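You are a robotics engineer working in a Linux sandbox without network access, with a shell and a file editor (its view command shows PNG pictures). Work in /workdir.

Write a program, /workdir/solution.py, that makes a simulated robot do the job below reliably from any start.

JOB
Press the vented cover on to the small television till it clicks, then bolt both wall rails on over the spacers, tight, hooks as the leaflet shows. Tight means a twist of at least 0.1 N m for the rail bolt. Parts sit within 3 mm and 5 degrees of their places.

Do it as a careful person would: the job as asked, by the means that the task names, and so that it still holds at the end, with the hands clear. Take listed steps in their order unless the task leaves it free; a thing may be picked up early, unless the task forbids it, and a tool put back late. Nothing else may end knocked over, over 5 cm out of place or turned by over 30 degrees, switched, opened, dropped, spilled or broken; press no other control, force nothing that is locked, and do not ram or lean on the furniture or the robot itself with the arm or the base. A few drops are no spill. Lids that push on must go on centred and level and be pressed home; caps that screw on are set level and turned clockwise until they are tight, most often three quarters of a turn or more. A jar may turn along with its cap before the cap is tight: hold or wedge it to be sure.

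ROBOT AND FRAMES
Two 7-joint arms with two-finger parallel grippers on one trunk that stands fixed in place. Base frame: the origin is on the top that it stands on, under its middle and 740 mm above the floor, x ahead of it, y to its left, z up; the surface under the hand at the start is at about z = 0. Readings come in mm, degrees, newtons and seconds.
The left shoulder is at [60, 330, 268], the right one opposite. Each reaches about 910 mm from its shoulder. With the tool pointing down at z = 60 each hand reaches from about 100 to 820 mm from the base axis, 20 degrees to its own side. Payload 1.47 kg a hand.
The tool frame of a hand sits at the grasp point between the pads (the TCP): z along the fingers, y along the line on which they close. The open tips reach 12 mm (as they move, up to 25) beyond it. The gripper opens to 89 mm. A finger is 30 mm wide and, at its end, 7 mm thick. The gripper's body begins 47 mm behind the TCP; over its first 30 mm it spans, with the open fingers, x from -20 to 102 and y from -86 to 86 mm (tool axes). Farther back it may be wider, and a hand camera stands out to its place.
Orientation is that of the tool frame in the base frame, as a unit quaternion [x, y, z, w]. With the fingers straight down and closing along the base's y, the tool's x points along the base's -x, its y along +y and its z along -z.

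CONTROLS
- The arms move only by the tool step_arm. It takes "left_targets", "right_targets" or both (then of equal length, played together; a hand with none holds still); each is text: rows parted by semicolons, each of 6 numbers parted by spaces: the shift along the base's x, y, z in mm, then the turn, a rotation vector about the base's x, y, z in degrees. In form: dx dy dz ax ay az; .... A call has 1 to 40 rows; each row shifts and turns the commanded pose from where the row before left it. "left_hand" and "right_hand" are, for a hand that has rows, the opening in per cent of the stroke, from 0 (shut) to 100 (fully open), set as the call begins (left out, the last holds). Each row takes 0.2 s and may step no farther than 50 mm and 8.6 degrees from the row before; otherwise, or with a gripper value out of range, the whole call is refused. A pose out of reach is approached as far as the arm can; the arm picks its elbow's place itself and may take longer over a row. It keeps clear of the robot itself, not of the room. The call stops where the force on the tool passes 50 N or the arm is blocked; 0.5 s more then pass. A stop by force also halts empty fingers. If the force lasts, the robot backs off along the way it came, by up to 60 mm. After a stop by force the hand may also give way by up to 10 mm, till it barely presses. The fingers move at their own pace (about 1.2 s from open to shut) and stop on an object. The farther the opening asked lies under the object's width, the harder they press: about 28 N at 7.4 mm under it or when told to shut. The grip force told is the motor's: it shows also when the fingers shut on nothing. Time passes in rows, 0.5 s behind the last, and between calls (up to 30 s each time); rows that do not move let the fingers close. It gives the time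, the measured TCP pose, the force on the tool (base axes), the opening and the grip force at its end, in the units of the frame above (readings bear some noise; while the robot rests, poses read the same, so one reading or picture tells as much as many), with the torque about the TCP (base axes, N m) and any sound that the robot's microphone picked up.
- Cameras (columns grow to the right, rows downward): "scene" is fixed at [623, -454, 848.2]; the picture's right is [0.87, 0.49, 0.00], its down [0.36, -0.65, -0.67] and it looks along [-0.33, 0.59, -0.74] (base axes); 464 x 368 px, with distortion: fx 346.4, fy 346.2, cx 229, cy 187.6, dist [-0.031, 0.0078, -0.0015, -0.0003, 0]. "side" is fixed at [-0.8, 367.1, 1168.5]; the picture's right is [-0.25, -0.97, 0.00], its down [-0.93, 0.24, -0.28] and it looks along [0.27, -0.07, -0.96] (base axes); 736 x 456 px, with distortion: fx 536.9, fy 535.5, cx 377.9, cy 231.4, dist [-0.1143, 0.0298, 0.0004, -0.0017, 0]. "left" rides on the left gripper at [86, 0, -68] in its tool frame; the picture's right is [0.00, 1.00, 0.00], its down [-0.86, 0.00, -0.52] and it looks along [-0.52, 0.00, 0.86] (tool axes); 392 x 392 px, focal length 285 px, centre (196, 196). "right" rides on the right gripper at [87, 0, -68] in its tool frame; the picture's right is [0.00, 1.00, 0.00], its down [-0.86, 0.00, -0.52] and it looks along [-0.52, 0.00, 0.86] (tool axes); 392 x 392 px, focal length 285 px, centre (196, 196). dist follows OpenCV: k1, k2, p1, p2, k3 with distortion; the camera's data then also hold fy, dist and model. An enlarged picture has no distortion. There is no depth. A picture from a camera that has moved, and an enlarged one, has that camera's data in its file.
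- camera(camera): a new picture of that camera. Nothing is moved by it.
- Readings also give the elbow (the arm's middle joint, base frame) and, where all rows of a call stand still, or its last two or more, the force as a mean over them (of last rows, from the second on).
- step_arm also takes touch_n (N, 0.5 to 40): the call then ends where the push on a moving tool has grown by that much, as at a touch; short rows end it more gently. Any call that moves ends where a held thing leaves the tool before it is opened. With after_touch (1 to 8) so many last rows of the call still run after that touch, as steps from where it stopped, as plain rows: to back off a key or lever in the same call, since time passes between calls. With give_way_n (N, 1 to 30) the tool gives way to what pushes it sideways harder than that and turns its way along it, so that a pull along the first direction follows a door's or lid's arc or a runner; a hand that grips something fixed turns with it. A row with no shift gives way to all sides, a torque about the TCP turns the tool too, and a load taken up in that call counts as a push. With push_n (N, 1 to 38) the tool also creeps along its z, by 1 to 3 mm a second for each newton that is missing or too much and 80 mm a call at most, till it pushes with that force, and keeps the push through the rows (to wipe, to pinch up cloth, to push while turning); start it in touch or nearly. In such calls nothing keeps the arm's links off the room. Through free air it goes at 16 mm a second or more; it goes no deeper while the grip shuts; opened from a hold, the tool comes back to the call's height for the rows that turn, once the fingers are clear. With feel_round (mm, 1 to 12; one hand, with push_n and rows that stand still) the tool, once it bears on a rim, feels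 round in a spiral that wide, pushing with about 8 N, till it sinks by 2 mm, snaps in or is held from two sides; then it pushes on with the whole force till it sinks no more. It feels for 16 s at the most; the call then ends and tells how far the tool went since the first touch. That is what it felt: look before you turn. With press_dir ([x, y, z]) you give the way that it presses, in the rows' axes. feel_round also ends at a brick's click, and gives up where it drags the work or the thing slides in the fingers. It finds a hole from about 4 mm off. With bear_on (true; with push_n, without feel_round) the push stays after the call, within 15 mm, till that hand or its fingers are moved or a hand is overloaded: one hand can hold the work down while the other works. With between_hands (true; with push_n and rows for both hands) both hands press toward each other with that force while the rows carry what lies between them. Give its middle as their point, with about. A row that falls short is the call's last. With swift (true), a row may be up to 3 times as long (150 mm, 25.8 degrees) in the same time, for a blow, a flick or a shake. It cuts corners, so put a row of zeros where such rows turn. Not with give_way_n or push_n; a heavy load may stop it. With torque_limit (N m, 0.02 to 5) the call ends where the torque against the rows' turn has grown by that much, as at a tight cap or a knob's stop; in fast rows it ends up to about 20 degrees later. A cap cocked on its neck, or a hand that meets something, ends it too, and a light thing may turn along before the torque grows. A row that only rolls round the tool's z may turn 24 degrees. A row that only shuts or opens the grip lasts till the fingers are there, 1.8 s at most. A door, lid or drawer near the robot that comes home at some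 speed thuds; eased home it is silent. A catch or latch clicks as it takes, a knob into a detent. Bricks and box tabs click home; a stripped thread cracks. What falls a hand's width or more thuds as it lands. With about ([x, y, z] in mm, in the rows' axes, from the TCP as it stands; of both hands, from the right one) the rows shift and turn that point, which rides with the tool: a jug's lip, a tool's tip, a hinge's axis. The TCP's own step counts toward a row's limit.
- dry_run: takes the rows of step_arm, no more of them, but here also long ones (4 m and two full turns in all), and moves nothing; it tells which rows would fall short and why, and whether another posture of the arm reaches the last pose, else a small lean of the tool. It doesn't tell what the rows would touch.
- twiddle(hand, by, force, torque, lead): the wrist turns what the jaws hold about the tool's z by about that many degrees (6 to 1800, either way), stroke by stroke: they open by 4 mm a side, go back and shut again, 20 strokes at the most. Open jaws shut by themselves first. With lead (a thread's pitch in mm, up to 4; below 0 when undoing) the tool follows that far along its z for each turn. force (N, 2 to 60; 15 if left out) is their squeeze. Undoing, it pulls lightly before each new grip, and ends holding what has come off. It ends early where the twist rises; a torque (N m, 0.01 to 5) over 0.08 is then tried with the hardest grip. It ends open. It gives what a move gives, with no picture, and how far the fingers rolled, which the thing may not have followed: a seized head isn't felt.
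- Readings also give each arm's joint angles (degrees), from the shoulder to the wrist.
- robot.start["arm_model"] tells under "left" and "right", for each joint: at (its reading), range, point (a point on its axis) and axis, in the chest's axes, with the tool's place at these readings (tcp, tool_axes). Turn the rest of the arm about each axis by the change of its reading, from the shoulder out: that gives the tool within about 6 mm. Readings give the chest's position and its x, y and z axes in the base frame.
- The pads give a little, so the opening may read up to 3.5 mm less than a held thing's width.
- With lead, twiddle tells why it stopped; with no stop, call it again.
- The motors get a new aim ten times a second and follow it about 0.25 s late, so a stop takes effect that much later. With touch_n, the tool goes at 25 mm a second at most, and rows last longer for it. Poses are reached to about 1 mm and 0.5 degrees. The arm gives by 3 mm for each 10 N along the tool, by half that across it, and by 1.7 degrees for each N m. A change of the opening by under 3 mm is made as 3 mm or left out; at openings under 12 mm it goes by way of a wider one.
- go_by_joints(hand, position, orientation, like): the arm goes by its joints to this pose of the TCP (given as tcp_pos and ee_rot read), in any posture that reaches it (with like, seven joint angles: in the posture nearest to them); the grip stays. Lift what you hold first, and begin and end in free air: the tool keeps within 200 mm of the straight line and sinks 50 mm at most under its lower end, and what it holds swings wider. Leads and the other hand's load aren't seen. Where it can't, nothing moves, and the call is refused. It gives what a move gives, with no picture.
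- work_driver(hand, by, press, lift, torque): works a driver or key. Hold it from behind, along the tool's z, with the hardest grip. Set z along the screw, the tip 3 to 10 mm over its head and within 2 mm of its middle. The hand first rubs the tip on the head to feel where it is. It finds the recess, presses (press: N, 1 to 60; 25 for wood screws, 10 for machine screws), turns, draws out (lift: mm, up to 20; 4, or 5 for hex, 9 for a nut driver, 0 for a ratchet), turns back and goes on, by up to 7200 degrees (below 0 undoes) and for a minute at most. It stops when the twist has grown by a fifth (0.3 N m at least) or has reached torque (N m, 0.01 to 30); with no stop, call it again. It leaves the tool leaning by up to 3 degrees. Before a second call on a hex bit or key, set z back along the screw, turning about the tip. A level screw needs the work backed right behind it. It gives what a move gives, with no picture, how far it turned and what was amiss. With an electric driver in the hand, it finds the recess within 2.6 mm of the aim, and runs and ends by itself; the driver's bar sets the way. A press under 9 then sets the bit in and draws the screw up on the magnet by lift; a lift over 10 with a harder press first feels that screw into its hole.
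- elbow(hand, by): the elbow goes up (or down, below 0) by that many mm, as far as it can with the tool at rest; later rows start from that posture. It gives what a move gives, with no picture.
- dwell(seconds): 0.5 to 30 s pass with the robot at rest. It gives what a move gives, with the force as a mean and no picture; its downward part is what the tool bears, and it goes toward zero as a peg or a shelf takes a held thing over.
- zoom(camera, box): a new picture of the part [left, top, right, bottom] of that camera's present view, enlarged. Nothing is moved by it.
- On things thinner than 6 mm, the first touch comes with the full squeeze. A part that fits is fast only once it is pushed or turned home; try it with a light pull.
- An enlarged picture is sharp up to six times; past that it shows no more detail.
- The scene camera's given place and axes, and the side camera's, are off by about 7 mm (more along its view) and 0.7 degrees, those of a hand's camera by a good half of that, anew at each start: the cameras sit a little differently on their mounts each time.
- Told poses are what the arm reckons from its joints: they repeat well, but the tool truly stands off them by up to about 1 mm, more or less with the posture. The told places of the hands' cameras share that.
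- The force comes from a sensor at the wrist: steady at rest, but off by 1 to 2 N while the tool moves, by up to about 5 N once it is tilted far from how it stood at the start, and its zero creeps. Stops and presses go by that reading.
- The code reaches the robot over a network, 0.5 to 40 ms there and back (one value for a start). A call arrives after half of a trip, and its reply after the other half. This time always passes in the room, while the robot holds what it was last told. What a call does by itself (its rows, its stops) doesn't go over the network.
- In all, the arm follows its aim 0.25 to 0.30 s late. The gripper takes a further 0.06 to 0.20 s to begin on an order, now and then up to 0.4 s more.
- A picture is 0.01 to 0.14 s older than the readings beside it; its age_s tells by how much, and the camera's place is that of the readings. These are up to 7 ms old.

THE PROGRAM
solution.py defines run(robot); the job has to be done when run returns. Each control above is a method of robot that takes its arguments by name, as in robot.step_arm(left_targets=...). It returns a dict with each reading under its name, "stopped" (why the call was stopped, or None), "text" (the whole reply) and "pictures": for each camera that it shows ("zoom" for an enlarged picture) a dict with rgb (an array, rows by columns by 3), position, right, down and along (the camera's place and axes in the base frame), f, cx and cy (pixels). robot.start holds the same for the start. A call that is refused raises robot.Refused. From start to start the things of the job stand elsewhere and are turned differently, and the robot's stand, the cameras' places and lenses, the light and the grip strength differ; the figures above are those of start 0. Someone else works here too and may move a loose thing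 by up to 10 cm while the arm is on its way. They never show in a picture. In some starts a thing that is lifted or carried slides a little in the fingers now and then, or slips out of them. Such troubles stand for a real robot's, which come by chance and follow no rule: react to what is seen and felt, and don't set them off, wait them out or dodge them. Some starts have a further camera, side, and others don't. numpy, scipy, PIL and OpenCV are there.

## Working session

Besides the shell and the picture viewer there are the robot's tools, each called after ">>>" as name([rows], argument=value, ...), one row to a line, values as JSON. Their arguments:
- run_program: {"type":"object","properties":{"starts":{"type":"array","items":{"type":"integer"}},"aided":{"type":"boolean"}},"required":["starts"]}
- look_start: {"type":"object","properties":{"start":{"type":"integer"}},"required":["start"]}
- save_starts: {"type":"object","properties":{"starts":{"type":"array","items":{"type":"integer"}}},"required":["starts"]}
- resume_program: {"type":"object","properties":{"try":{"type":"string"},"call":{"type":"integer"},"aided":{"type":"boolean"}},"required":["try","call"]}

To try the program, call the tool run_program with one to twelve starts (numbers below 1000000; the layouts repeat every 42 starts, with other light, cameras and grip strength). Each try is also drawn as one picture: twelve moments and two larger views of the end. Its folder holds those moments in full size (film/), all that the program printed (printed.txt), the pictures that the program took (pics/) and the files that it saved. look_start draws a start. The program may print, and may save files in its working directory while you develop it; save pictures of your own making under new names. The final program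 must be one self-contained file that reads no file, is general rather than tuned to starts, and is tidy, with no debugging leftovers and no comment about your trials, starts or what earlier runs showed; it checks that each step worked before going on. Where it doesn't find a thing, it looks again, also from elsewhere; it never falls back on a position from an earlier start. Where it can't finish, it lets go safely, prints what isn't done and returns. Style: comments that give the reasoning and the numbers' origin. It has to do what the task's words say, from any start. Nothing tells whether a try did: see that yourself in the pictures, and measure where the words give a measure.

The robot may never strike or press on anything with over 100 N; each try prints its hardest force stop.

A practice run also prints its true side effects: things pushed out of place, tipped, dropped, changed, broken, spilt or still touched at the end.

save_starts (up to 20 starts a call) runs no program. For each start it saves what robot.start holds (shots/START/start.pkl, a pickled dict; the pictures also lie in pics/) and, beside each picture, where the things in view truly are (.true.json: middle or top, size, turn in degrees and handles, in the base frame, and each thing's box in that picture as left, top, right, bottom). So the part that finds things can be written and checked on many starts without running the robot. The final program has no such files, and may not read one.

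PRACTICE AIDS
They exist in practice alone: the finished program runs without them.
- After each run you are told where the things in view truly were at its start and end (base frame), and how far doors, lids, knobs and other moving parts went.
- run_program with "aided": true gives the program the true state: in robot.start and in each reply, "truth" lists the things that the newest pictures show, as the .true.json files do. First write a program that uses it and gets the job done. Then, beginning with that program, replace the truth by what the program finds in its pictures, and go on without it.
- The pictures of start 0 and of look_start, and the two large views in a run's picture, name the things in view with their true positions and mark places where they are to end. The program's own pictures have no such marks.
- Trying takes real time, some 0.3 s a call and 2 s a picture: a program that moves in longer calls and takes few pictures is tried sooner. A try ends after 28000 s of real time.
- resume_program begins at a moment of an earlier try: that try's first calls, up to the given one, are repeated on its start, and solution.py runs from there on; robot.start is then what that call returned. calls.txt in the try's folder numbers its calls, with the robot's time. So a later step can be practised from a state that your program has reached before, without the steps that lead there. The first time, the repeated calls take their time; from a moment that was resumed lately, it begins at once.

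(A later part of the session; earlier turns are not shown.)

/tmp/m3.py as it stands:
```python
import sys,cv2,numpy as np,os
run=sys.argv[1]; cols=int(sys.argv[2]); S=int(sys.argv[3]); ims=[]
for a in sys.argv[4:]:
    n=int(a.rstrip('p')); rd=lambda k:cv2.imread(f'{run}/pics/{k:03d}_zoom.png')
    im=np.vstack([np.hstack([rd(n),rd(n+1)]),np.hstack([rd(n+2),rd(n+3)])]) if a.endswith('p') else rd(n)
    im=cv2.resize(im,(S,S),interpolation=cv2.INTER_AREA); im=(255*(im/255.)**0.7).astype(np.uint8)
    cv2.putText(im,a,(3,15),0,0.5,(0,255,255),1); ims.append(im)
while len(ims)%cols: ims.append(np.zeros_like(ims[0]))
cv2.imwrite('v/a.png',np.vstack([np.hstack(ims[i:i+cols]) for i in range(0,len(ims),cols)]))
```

View /workdir/runs/070_start443/film.png

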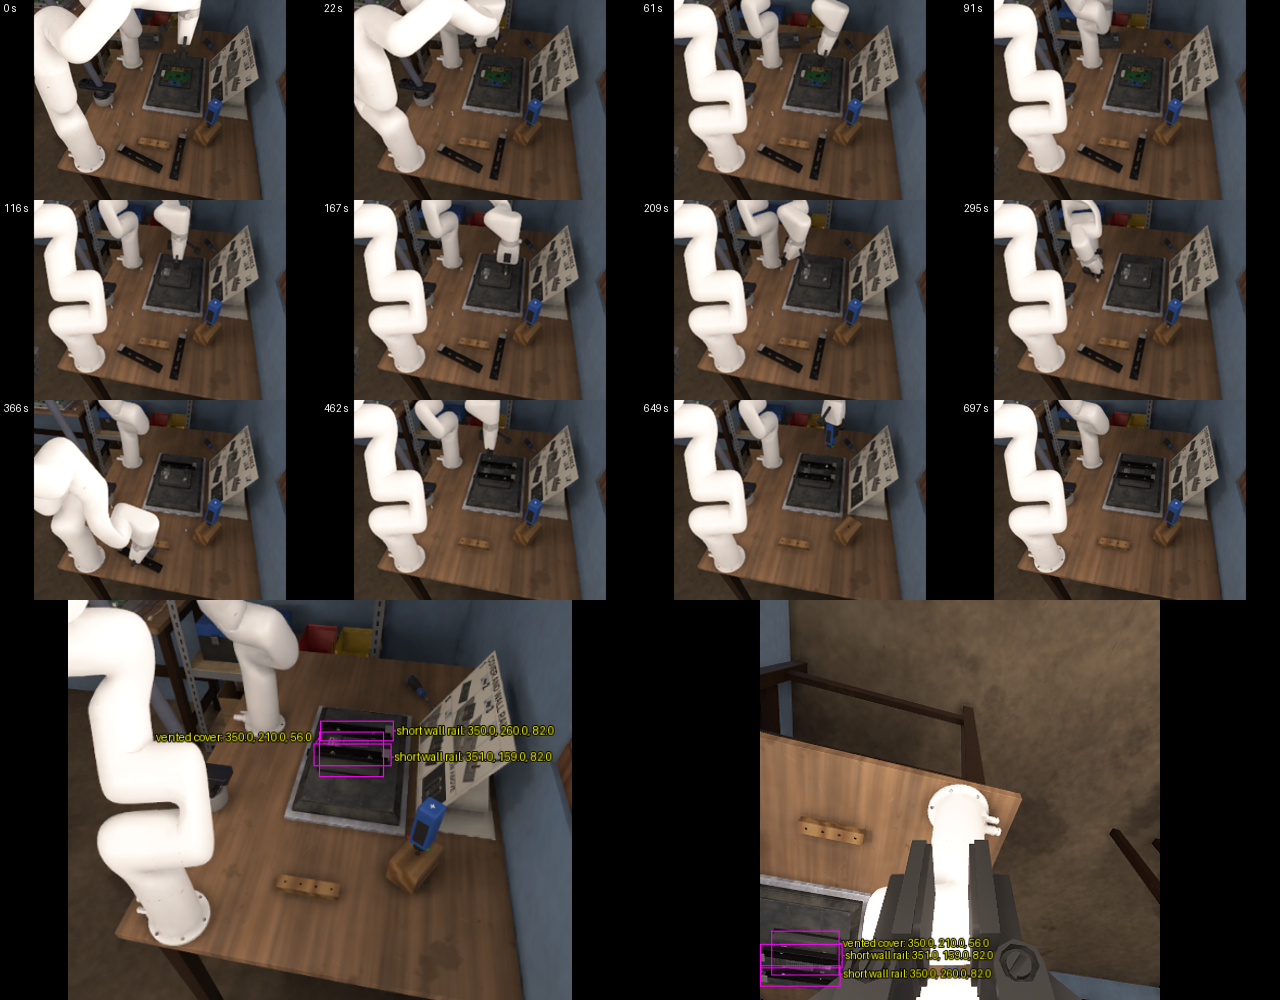

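```bash
cd /workdir && python3 - <<'E'
import glob,json,os
for s in (442,443,447,449,451,445,450):
    L=[l.split() for l in open(f'runs/070_start{s}/calls.txt')]
    ab={'step_arm':'s','go_by_joints':'G','zoom':'z','dry_run':'d','work_driver':'W'}
    print(s,''.join(ab[l[3]] for l in L if len(l)>3))
E
ls runs/070_start443/pics | head -8; ls runs/070_start443/pics | wc -l; cat runs/070_start443/pics/005_zoom.json 2>/dev/null | head -30
```

```text
442 ssGGzzGGGGzGGzGGzGzGzGzGzGzGGGGGzGzGzGzGzGzGzGzGGzzzzGGzzzzGGzzzzGGzzzzGGzzdszsssssssszGGzssssssGzzdszssszszGGzzsssszGGzzdszssszszGzzsssssssszGzzdszssssssszszGzzsssssszGGzzdszssszszGGzzsssszGzzdszsssssssszGzszssssszzGzzdszsssszGzszssssssssszzGGGGzzdszssszszGGzszsssszGGzzdszssssssszszGGzzsssssssszGGzzdszssszszGGGzzsssszGGzzdszssszszGGGzzssssssszGzdszsssssszszGzzsWsszGzzsWsszGzzsWsszGGzzsWsszGzzssssGG
443 ssGGzzGGGGzGGzGGzGzGzGzGzGzGGGGGzGzGzGzGzGzGzGzGGzzzzGGzzzzGGGzzdszsssszGGzssssssssssGGzzdszssssssszszGGzzssssssssszGGzzdszssszszGzzsssssssszGzzdszssssszszGzzsssszGzzssGszzzzzGzzdssGzzzzzGGzzssGzzzzzGGzzdssGzzzzzGGzzdszssssssszszGGGzssssssGGzzdszssssssszszGzzsssssssszGGGzzdszsssszGGzszssssszzGGGGzzdszsssssssszGzszssssszzGzzdszssssssszszGzzsssssssszGzzdszssszszGGzzsssssssszGGGGGGzzdszssszszGzzsssszGzzssGszzzzzGzzdszssssssszszGzssssssGGzzdszssszszGzzsssssssszGGzdszssssssszszGGzzsWsszGzzssWsszGzzsWsszGzzsWsszGGzzssssGG
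447 ssGGzzGGGzGzGzGzGzGzGzGzGGGGGzGzGzGzGzGzGzGzGzzzzGGzzzzGzzzzGGGzzzzGGzzdszsssszGGzssssssssssGzzdszssszszGzssGGzssssGzzdszssssssszszGGzzsssszGGzzdszssssssszszGzzsssszGzzdszssszszGzzsssssssszGzzdszssssssszszGzzsssssszGGGGzzdszsssssssGszzzzGGzzdszsssssssszGGzszssssssssszzGGzzdszssssszGzszssssszzGzzdszsssszszGzzsssssssszGzzdszssssssszszGzzsssssszGzzdszssszszGzzsssszssssssssszGzzdszssssssszszGGzzsssssssszGzdszssssssszszGzzsWsszGzzsWsszGzzsWsszGzzsWsszGGzzssssssssGG
449 ssGGGzzGGGzGGzGzGzGzGzGzGGGGGzGzGzGzGzGzGzGzGGzzzzGGzzzzGGGzzdszsssssssszGGzssssssGGzzdszssssssszszGGzzsssssszGGzzdszssszszGGzzsssssssszGGzzdszssssssszszGGzzssssssszGGzzdszssszszGzzssssssszGzzdszsssssssszGzszssssssssszzGGzzdszsssssssszGzszssssssssszzGGzzdszssszszGGGzzssssssszGGzzdszssszszGGzzsssszGGGGGGzzdssGzzdszssssssszszGGzzsssszGGzzdszssszszGGzszssssssssssssssssssszssssssszGGGGGGGGzdszssszszGGzzsWsszGzzsWsszGzzsWsszGzzsWsszGGzzssssssGGGG
451 ssGGzzGGGGzGGzGGzGzGzGzGzGzGGGGGzGzGzGzGzGzGzGzGGzzzzGGzzzzGGzzzzGGzzzzGzzzzGGzzzzGzzzzGGzzzzGGzzdszsssssszGGzssssssGGzzdszssssssszszGGzzssssszGGzzdszssssssszszGGzzsssssssszGGzzdszssszszGzzsssszGzzdszsssssszszGzzsssssssszGzzdszsssszGzszssssssszzGGGGzzdszsssssssszGzszssssssssszzGzzdszssszszGzzsssssszGzzdszssszszGGzzsssszGGGGGGzzdszssszszGzzsssssssszGzzdszssssssszszGGzzsssssssszGGGGzdszssszszGzzsWsszGzzsWsszGzzsWsszGzzsssWsszGGzzssssssGG
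445 ssGGGGzzGGzGzGzGzGzGzGzGzGGGGzGzGzGzGzGzGzzzzGGzzzzGGzzzzGGzzzzGGzzdszsssszGzssssssGzzdszssszszGzzssssssszGzzdszssssssszszGzzsssszGGzzdszsszssGzzdszssszszGGzzsssszGGzzdszssszszGzzsssszGGGzzdszsssssssszGGGzszssssssszzsssssssssszzGGGGzzdszsssssssszGGGzszssssszzssssssssszzGGzzdszssszszGGGzzsssszGGzzdszsssszszGGGzzsssssssszGzzdszssszszGGzzsssszGGzzdszssssssszszGGGzszsssszGzdszssszszGzzsWsszGzzsssWsszGzzsWsszGzzsssWsszGGzzsssssGG
450 ssGGGzzGGGGzGzGzGzGzGzGzGzGGGGGzGzGzGzGzGzGzGzGGzzzzGGzzzzGGGzzdszsssszGGzssssssssssGGzzdszsszssGzzdszssszszGGzzsssssssszGGzzdszssssssszszGzzssssszGzzdszssssssszszGzzsssssszGGzzdszssssssszszGzzssssssszGzzdszssssszGzszssssszzGGGGGzzdszsssssssszGzszssssszzGGzzdszssssssszszGGzzssssssssssszGzzdszssssssszszGGzzssssszGGGGGGzzdszssssssszszGGzzsssssssszGzzdszssszszGGzzsssszGGGGzdszssszszGzzsWsszGzzsWsszGzzsWsszGzzsWsszGGzzssssssGG
000_left.json
000_left.png
000_right.json
000_right.png
000_scene.json
000_scene.png
000_side.json
000_side.png
360
```

```bash
cd /workdir && ls *.py *.md; sed -n 1,40p final.py; grep -n "class \|^def " solution.py | head -150
```

```text
again.py
fin.py
final.py
final_1010.py
final_1200.py
final_1255.py
final_1440.py
final_1525.py
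final_1635.py
final_1850.py
inhand.py
kin.py
lib0.py
log.py
mont.py
pano.py
plansim.py
railstat.py
rec.py
replay.py
rescan.py
scans.py
showlog.py
solution.py
sub.py
summ.py
surv.py
truths.py
vis.py
"""builds the final solution.py: src without the note()/peek() lines, then a few lint checks"""
import ast,re,glob,collections
text=''.join(open(f).read() for f in sorted(glob.glob('src/p[0-7]_*.py')))
lines=[l for l in text.split('\n') if not re.match(r'\s*(note|peek)\(',l)]
text=re.sub(r'\n{4,}','\n\n\n','\n'.join(lines)).rstrip()+'\n'
open('solution.py','w').write(text); tree=ast.parse(text)
for i,l in enumerate(text.split('\n'),1):
    if len(l)>120: print('long',i,len(l))
    if l!=l.rstrip(): print('trailing',i)
for f in ast.walk(tree):
    if isinstance(f,ast.FunctionDef):
        load={n.id for n in ast.walk(f) if isinstance(n,ast.Name) and isinstance(n.ctx,ast.Load)}
        for n in ast.walk(f):
            name=n.id if isinstance(n,ast.Name) and isinstance(n.ctx,ast.Store) else n.arg if isinstance(n,ast.arg) else None
            if name and name not in load and name not in('_','self'): print('unused',f.name,name,n.lineno)
words=collections.Counter(re.findall(r'\w+',text))
for n in ast.walk(tree):
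    names=[n.name] if isinstance(n,(ast.FunctionDef,ast.ClassDef)) else [a.asname or a.name for a in n.names] if isinstance(n,(ast.Import,ast.ImportFrom)) else [t.id for t in n.targets if isinstance(t,ast.Name) and t.id.isupper()] if isinstance(n,ast.Assign) else []
    for x in names:
        if words[x]<2 and not x.startswith('__'): print('never used',x)
print(re.findall(r'(?i).*\b(?:note|peek|truth|trial|debug|todo)\b.*',text), len(text.split('\n')),'lines')
26:class Trouble(Exception):
30:class Shifted(Trouble):
34:class BadGrip(Trouble):
38:class Missing(Trouble):
47:def norm(v):
51:def wrap(degrees, period=360.0):
55:def bearing(v):
59:def spin(axis, degrees):
66:def down(yaw, pitch=0.0):
74:def grid(*axes):
80:class Pose:
110:def nudge(v):
115:def level(x, y, z=0.0, yaw=0.0):
119:def match(points, places):
127:def turn_between(start, end):
143:def finger_reach(opening):
148:def hand_balls(opening):
167:class Chain:
247:def prism(centre, yaw, half_x, half_y, top, rounding=0.0):
252:def prism_gaps(points, prisms):
265:def ball_gaps(points, balls):
292:class Thing:
337:class Room:
373:class Link:
389:class Arm:
664:def viewpoints(target, distance, yaw, pitch):
677:class Shot:
728:def circle(radius, centre, polarity, count=40, arc=(0, 360)):
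734:def line(start, end, polarity, count=12):
739:def oblong(x, half_x, half_y, z, polarity, spacing=3.0):
746:def moved(outline, pose):
750:def pierced(outline, eye, depth):
758:def normals_in(shot, points, tangents):
765:def contrast(shot, image, pixels, across, polarity):
771:def search(views, start, spans, grain):
790:def find_edges(shot, image, outline, reach):
807:def fit_views(views, start, spans, grain):
843:def fit(shot, outline, start, spans, grain):
847:def radii(half, cell):
852:def mean_over(image, mask):
856:def ring_scores(shot, frame, half, inner, outer, cell=0.7):
875:def find_ring(shot, place, inner, outer, reach):
887:def find_slot(shot, start):
897:def find_square(maps, places, yaws):
912:def find_board(shot):
926:def calibrate(sightings, tv):
944:def hulls(shot, thing):
952:def stencil(shot, thing):
959:def silhouette(shot, thing, spacing):
973:def rail_slots(polarity, z):
977:def cover_holes(polarity):
981:def centroid(mask):
985:def overlap(mask, other):
989:def lying(kind, yaw):
995:class BenchView:
1212:def edges_on_set(shot, thing):
1226:def refine_on_set(shots, thing, spans, grain, axis=UP):
1239:def blanked(shot, things):
1247:def find_fallen(shots, kind, place):
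1282:class Scout:
1511:class Grasp:
1522:def grips(thing):
1550:def edge_grips(thing):
1565:def righting_grips(thing):
1578:def lying_grips(thing):
1593:def by_its_ends(grip):
1597:def held_as(kind, grip):
1604:def seat_options(kind, seat):
1610:def stack(poses):
1614:def held_outline(kind, eye):
1632:class Handler(Scout):
1960:def hears(reply, *sounds):
1964:class Job(Handler):
2284:def run(robot):
```

```bash
cd /workdir && ls runs/070_start443/pics | sed -n 8,16p; python3 - <<'E'
import re
for s in range(442,454):
    L=[l.split() for l in open(f'runs/070_start{s}/calls.txt')]
    ab={'step_arm':'s','go_by_joints':'G','zoom':'z','dry_run':'d','work_driver':'W'}
    t=''.join(ab[l[3]] for l in L if len(l)>3)
    print(s)
    out=[]
    for m in re.finditer('d',t):
        out.append((t[:m.start()].count('z'), t[m.start():].split('d')[1]))
    print('   ',' | '.join(f'{a}:{b}' for a,b in out))
E
```

```text
000_side.png
006_zoom.json
006_zoom.png
007_zoom.json
007_zoom.png
014_zoom.json
014_zoom.png
017_zoom.json
017_zoom.png
442
    36:szsssssssszGGzssssssGzz | 41:szssszszGGzzsssszGGzz | 49:szssszszGzzsssssssszGzz | 57:szssssssszszGzzsssssszGGzz | 65:szssszszGGzzsssszGzz | 73:szsssssssszGzszssssszzGzz | 81:szsssszGzszssssssssszzGGGGzz | 89:szssszszGGzszsssszGGzz | 97:szssssssszszGGzzsssssssszGGzz | 105:szssszszGGGzzsssszGGzz | 113:szssszszGGGzzssssssszGz | 120:szsssssszszGzzsWsszGzzsWsszGzzsWsszGGzzsWsszGzzssssGG
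443
    28:szsssszGGzssssssssssGGzz | 33:szssssssszszGGzzssssssssszGGzz | 41:szssszszGzzsssssssszGzz | 49:szssssszszGzzsssszGzzssGszzzzzGzz | 64:ssGzzzzzGGzzssGzzzzzGGzz | 78:ssGzzzzzGGzz | 85:szssssssszszGGGzssssssGGzz | 91:szssssssszszGzzsssssssszGGGzz | 99:szsssszGGzszssssszzGGGGzz | 107:szsssssssszGzszssssszzGzz | 115:szssssssszszGzzsssssssszGzz | 123:szssszszGGzzsssssssszGGGGGGzz | 131:szssszszGzzsssszGzzssGszzzzzGzz | 146:szssssssszszGzssssssGGzz | 152:szssszszGzzsssssssszGGz | 159:szssssssszszGGzzsWsszGzzssWsszGzzsWsszGzzsWsszGGzzssssGG
444
    28:szsssssssszGGzsssssssssGGzz | 33:szsssssszszGGzzssssszGGzz | 41:szssszszGGzzsssssssszGGzz | 49:szssssssszszGzzsssszGzz | 57:szssszszGzzsssssssszGGzz | 65:szsssszGGzszssssszzGGzz | 73:szsssszGzszssssszzGGGGzz | 81:szssszszGGzzsssssszGGzz | 89:szssssszszGGzszssssszGGzz | 97:szsssszszGGzszsssssssszGGzz | 105:szssssssszszGGzzsssszGz | 112:szssszszGzzsWsszGzzsssWsszGzzsWsszGzzssWsszGGzzssssGG
445
    34:szsssszGzssssssGzz | 39:szssszszGzzssssssszGzz | 47:szssssssszszGzzsssszGGzz | 55:szsszssGzz | 59:szssszszGGzzsssszGGzz | 67:szssszszGzzsssszGGGzz | 75:szsssssssszGGGzszssssssszzsssssssssszzGGGGzz | 85:szsssssssszGGGzszssssszzssssssssszzGGzz | 95:szssszszGGGzzsssszGGzz | 103:szsssszszGGGzzsssssssszGzz | 111:szssszszGGzzsssszGGzz | 119:szssssssszszGGGzszsssszGz | 126:szssszszGzzsWsszGzzsssWsszGzzsWsszGzzsssWsszGGzzsssssGG
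446
    28:szsssssssszGGzssssssssssGzz | 33:szssssssszszGzzsssssssszGzz | 41:szssszszGzzssssszGzz | 49:szsssszszGzzsssszGGzz | 57:szssssssszszGzzssssssssszGGGGzz | 65:szsssszGzszsssssszzGGGzz | 73:szsssszGGzszssssssssszzsssssssszzGGzz | 83:szssszszGGzzsssssssszGGzz | 91:szsssszszGGzzsssszGzz | 99:szssssssszszGGzzsssssssszGGzz | 107:szsssszszGGzszsssszGGz | 114:szssszszGzzsWsszGzzsWsszGzzssssWsszGzzsWsszGGzzssssGG
447
    36:szsssszGGzssssssssssGzz | 41:szssszszGzssGGzssssGzz | 48:szssssssszszGGzzsssszGGzz | 56:szssssssszszGzzsssszGzz | 64:szssszszGzzsssssssszGzz | 72:szssssssszszGzzsssssszGGGGzz | 80:szsssssssGszzzzGGzz | 87:szsssssssszGGzszssssssssszzGGzz | 95:szssssszGzszssssszzGzz | 103:szsssszszGzzsssssssszGzz | 111:szssssssszszGzzsssssszGzz | 119:szssszszGzzsssszssssssssszGzz | 128:szssssssszszGGzzsssssssszGz | 135:szssssssszszGzzsWsszGzzsWsszGzzsWsszGzzsWsszGGzzssssssssGG
448
    36:szsssssszGGzssssssssssGGzz | 41:szssssssszszGGzzsssssszGGzz | 49:szssszszGGzzssssszGzz | 57:szssszszGzzsssszGzz | 65:szssszszGzzssssszGzz | 73:szsssszGGzszssssssssszzGzz | 81:szsssszGzszssssssssszzsssssssssszzGGzz | 91:szssszszGGzzsssssssszGGzz | 99:szssssssszszGzzsssssssszGzz | 107:szssssssszszGGzzsssszGzz | 115:szssssssszszGzzsssszGGGGz | 122:szssszszGzzsWsszGzzsssWsszGzzsssWsszGzzsWsszGGzzssssGG
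449
    27:szsssssssszGGzssssssGGzz | 32:szssssssszszGGzzsssssszGGzz | 40:szssszszGGzzsssssssszGGzz | 48:szssssssszszGGzzssssssszGGzz | 56:szssszszGzzssssssszGzz | 64:szsssssssszGzszssssssssszzGGzz | 72:szsssssssszGzszssssssssszzGGzz | 80:szssszszGGGzzssssssszGGzz | 88:szssszszGGzzsssszGGGGGGzz | 96:ssGzz | 98:szssssssszszGGzzsssszGGzz | 106:szssszszGGzszssssssssssssssssssszssssssszGGGGGGGGz | 114:szssszszGGzzsWsszGzzsWsszGzzsWsszGzzsWsszGGzzssssssGGGG
450
    28:szsssszGGzssssssssssGGzz | 33:szsszssGzz | 37:szssszszGGzzsssssssszGGzz | 45:szssssssszszGzzssssszGzz | 53:szssssssszszGzzsssssszGGzz | 61:szssssssszszGzzssssssszGzz | 69:szssssszGzszssssszzGGGGGzz | 77:szsssssssszGzszssssszzGGzz | 85:szssssssszszGGzzssssssssssszGzz | 93:szssssssszszGGzzssssszGGGGGGzz | 101:szssssssszszGGzzsssssssszGzz | 109:szssszszGGzzsssszGGGGz | 116:szssszszGzzsWsszGzzsWsszGzzsWsszGzzsWsszGGzzssssssGG
451
    52:szsssssszGGzssssssGGzz | 57:szssssssszszGGzzssssszGGzz | 65:szssssssszszGGzzsssssssszGGzz | 73:szssszszGzzsssszGzz | 81:szsssssszszGzzsssssssszGzz | 89:szsssszGzszssssssszzGGGGzz | 97:szsssssssszGzszssssssssszzGzz | 105:szssszszGzzsssssszGzz | 113:szssszszGGzzsssszGGGGGGzz | 121:szssszszGzzsssssssszGzz | 129:szssssssszszGGzzsssssssszGGGGz | 136:szssszszGzzsWsszGzzsWsszGzzsWsszGzzsssWsszGGzzssssssGG
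452
    28:szsssssssszGzssssssGzz | 33:szssssssszszGzzsssszGzz | 41:szssszszGGzzsssszGGGzz | 49:szssszszGGzzsssssssszGGzz | 57:szssssssszszGGzzsssssszGGGGzz | 65:szsssszGzszssssssssszzGzz | 73:szsssssssszGzszssssssssszzGGzz | 81:szssssssszszGGzzsssssssszGGzz | 89:szssssszszGGzzsssszGGzz | 97:szssssssszszGGGzszsssssssszGzz | 105:szssssssszszGGzszsssssssszGz | 112:szssszszGzzsWsszGzzsssWsszGzzsWsszGzzsWsszGGzzsssssGG
453
    35:szsssszGzssssssGGzz | 40:szssszszGGzzsssssssszGGzz | 48:szssszszGzzsssszGGzz | 56:szsssssszszGGzzsssszGzz | 64:szsssszszGzzsssszGGzz | 72:szsssszGGzszssssssszzGGzz | 80:szsssssssszGzszsssssssszzGGzz | 88:szssssssszszGGzzsssszGGzz | 96:szssssssszszGGzzssssszGGzz | 104:szsssszszGGzzsssssssszGGzz | 112:szssssssszszGGzszsssszGz | 119:szssssssszszGzzsWsszGzzsWsszGzzsWsszGzzsWsszGGzzsssssssG
```

```bash
cd /workdir && python3 - <<'E'
import glob,os,subprocess
def pics(s): return sorted(int(os.path.basename(f)[:3]) for f in glob.glob(f'runs/070_start{s}/pics/*_zoom.png'))
P=pics(443); print(len(P))
sel=P[47:92]
subprocess.run(['python3','/tmp/m3.py','runs/070_start443','9','190']+[str(x) for x in sel]); os.rename('v/a.png','v/a443.png')
sel=P[129:152]
subprocess.run(['python3','/tmp/m3.py','runs/070_start443','8','200']+[str(x) for x in sel]); os.rename('v/a.png','v/b443.png')
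E
```

```text
176
```

View /workdir/v/a443.png

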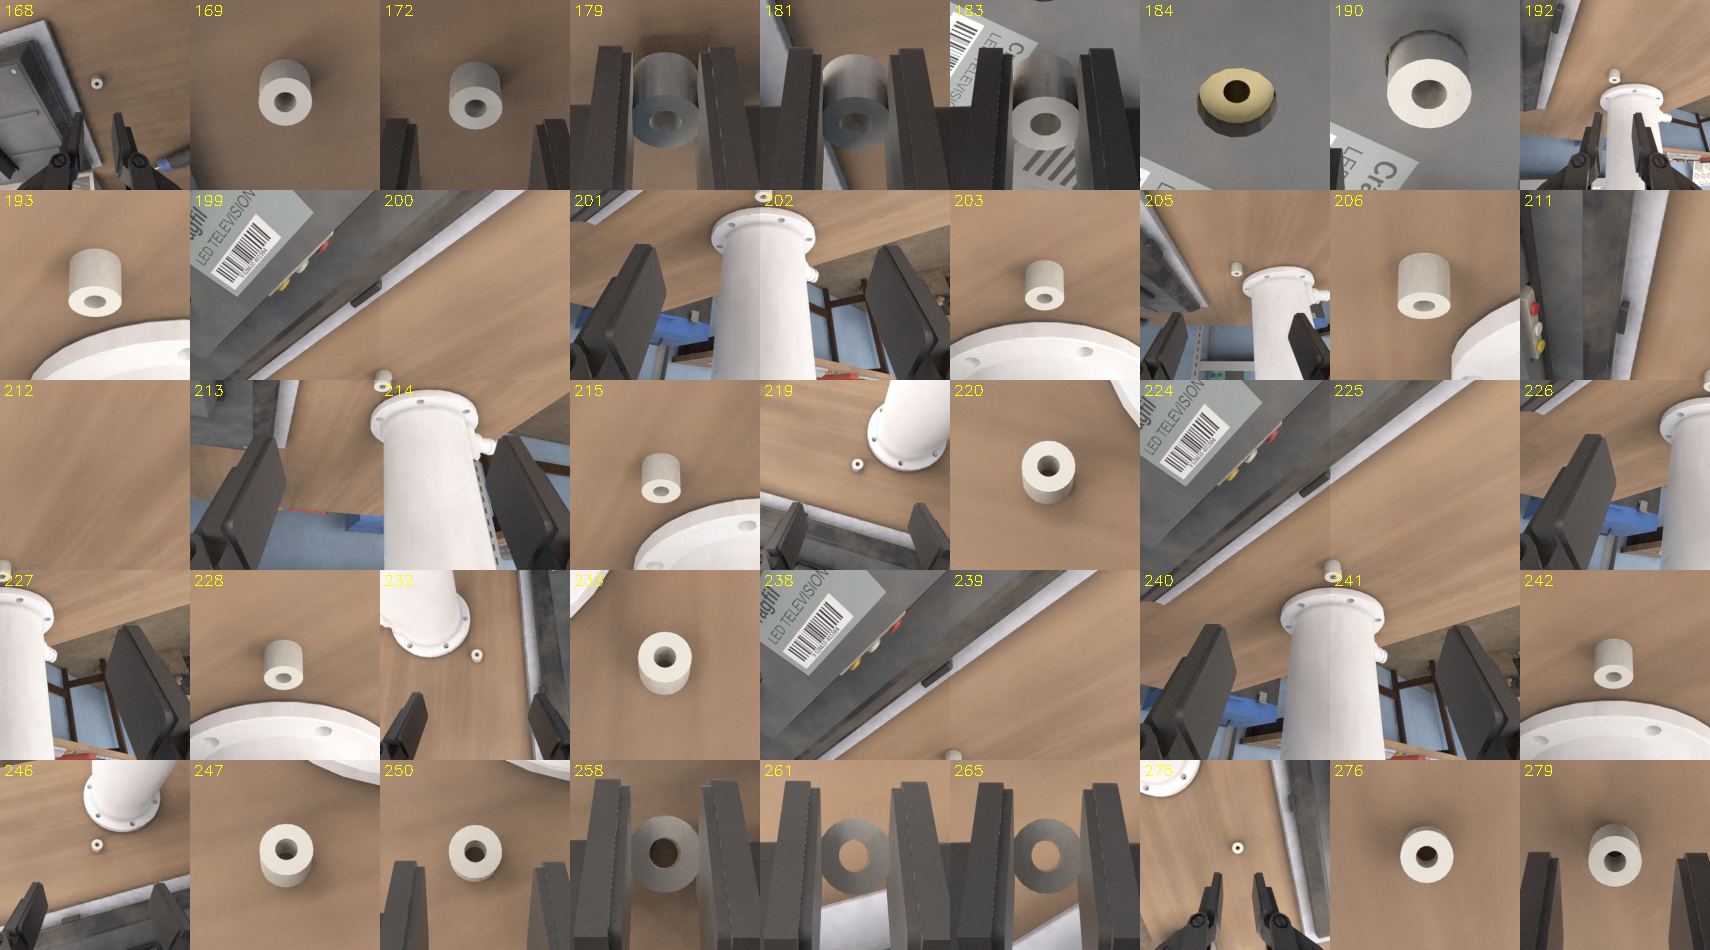

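View /workdir/v/b443.png

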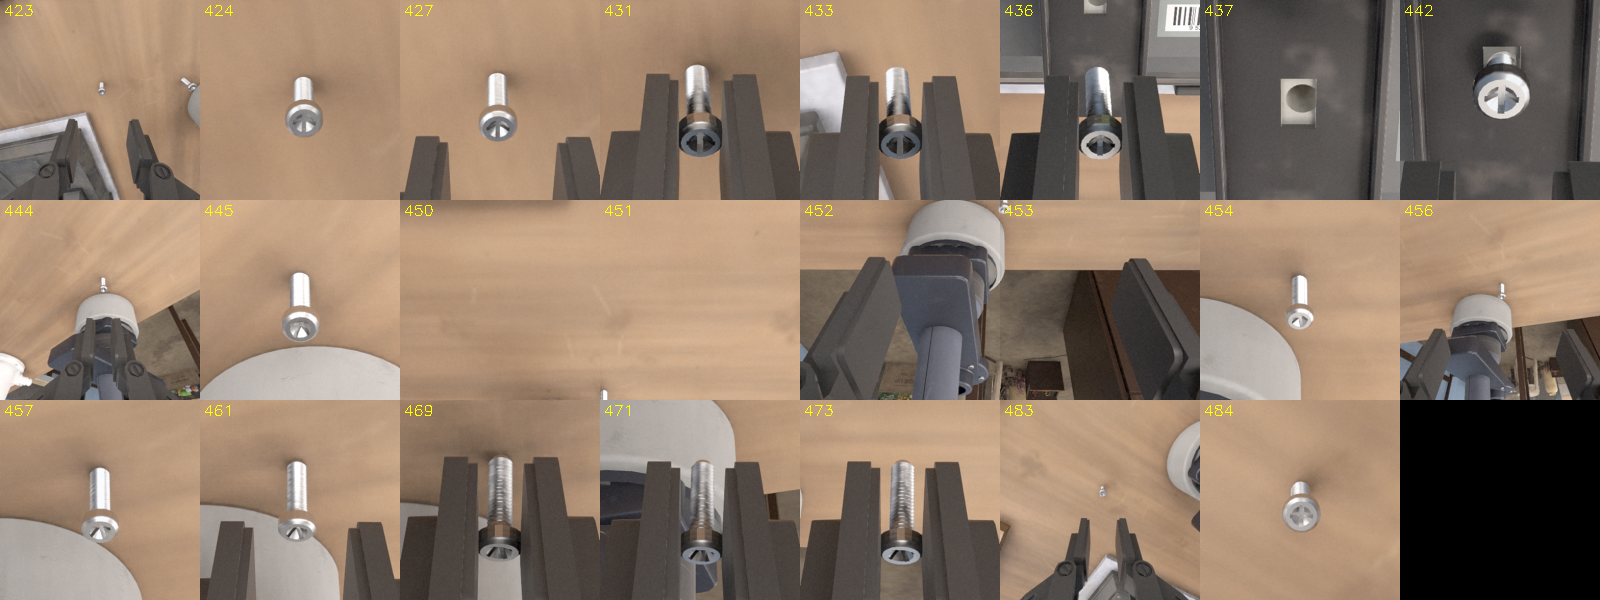

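```bash
cd /workdir && python3 - <<'E'
import glob,os,subprocess
def pics(s): return sorted(int(os.path.basename(f)[:3]) for f in glob.glob(f'runs/070_start{s}/pics/*_zoom.png'))
def go(s,sel,name,cols=9):
    subprocess.run(['python3','/tmp/m3.py',f'runs/070_start{s}',str(cols),'180']+[str(x) for x in sel]); os.rename('v/a.png',f'v/{name}.png')
P=pics(447); go(447,P[39:50]+P[78:96]+P[119:128],'a447')
P=pics(449); go(449,P[94:114],'a449')
P=pics(445); go(445,P[53:62]+P[75:95],'a445')
P=pics(450); go(450,P[31:40]+P[85:93],'a450')
import cv2,numpy as np
cv2.imwrite('v/m1.png',np.vstack([cv2.imread('v/a447.png')]))
cv2.imwrite('v/m2.png',np.vstack([cv2.imread('v/a449.png'),cv2.imread('v/a450.png')]))
E
```

```text
(no output)
```

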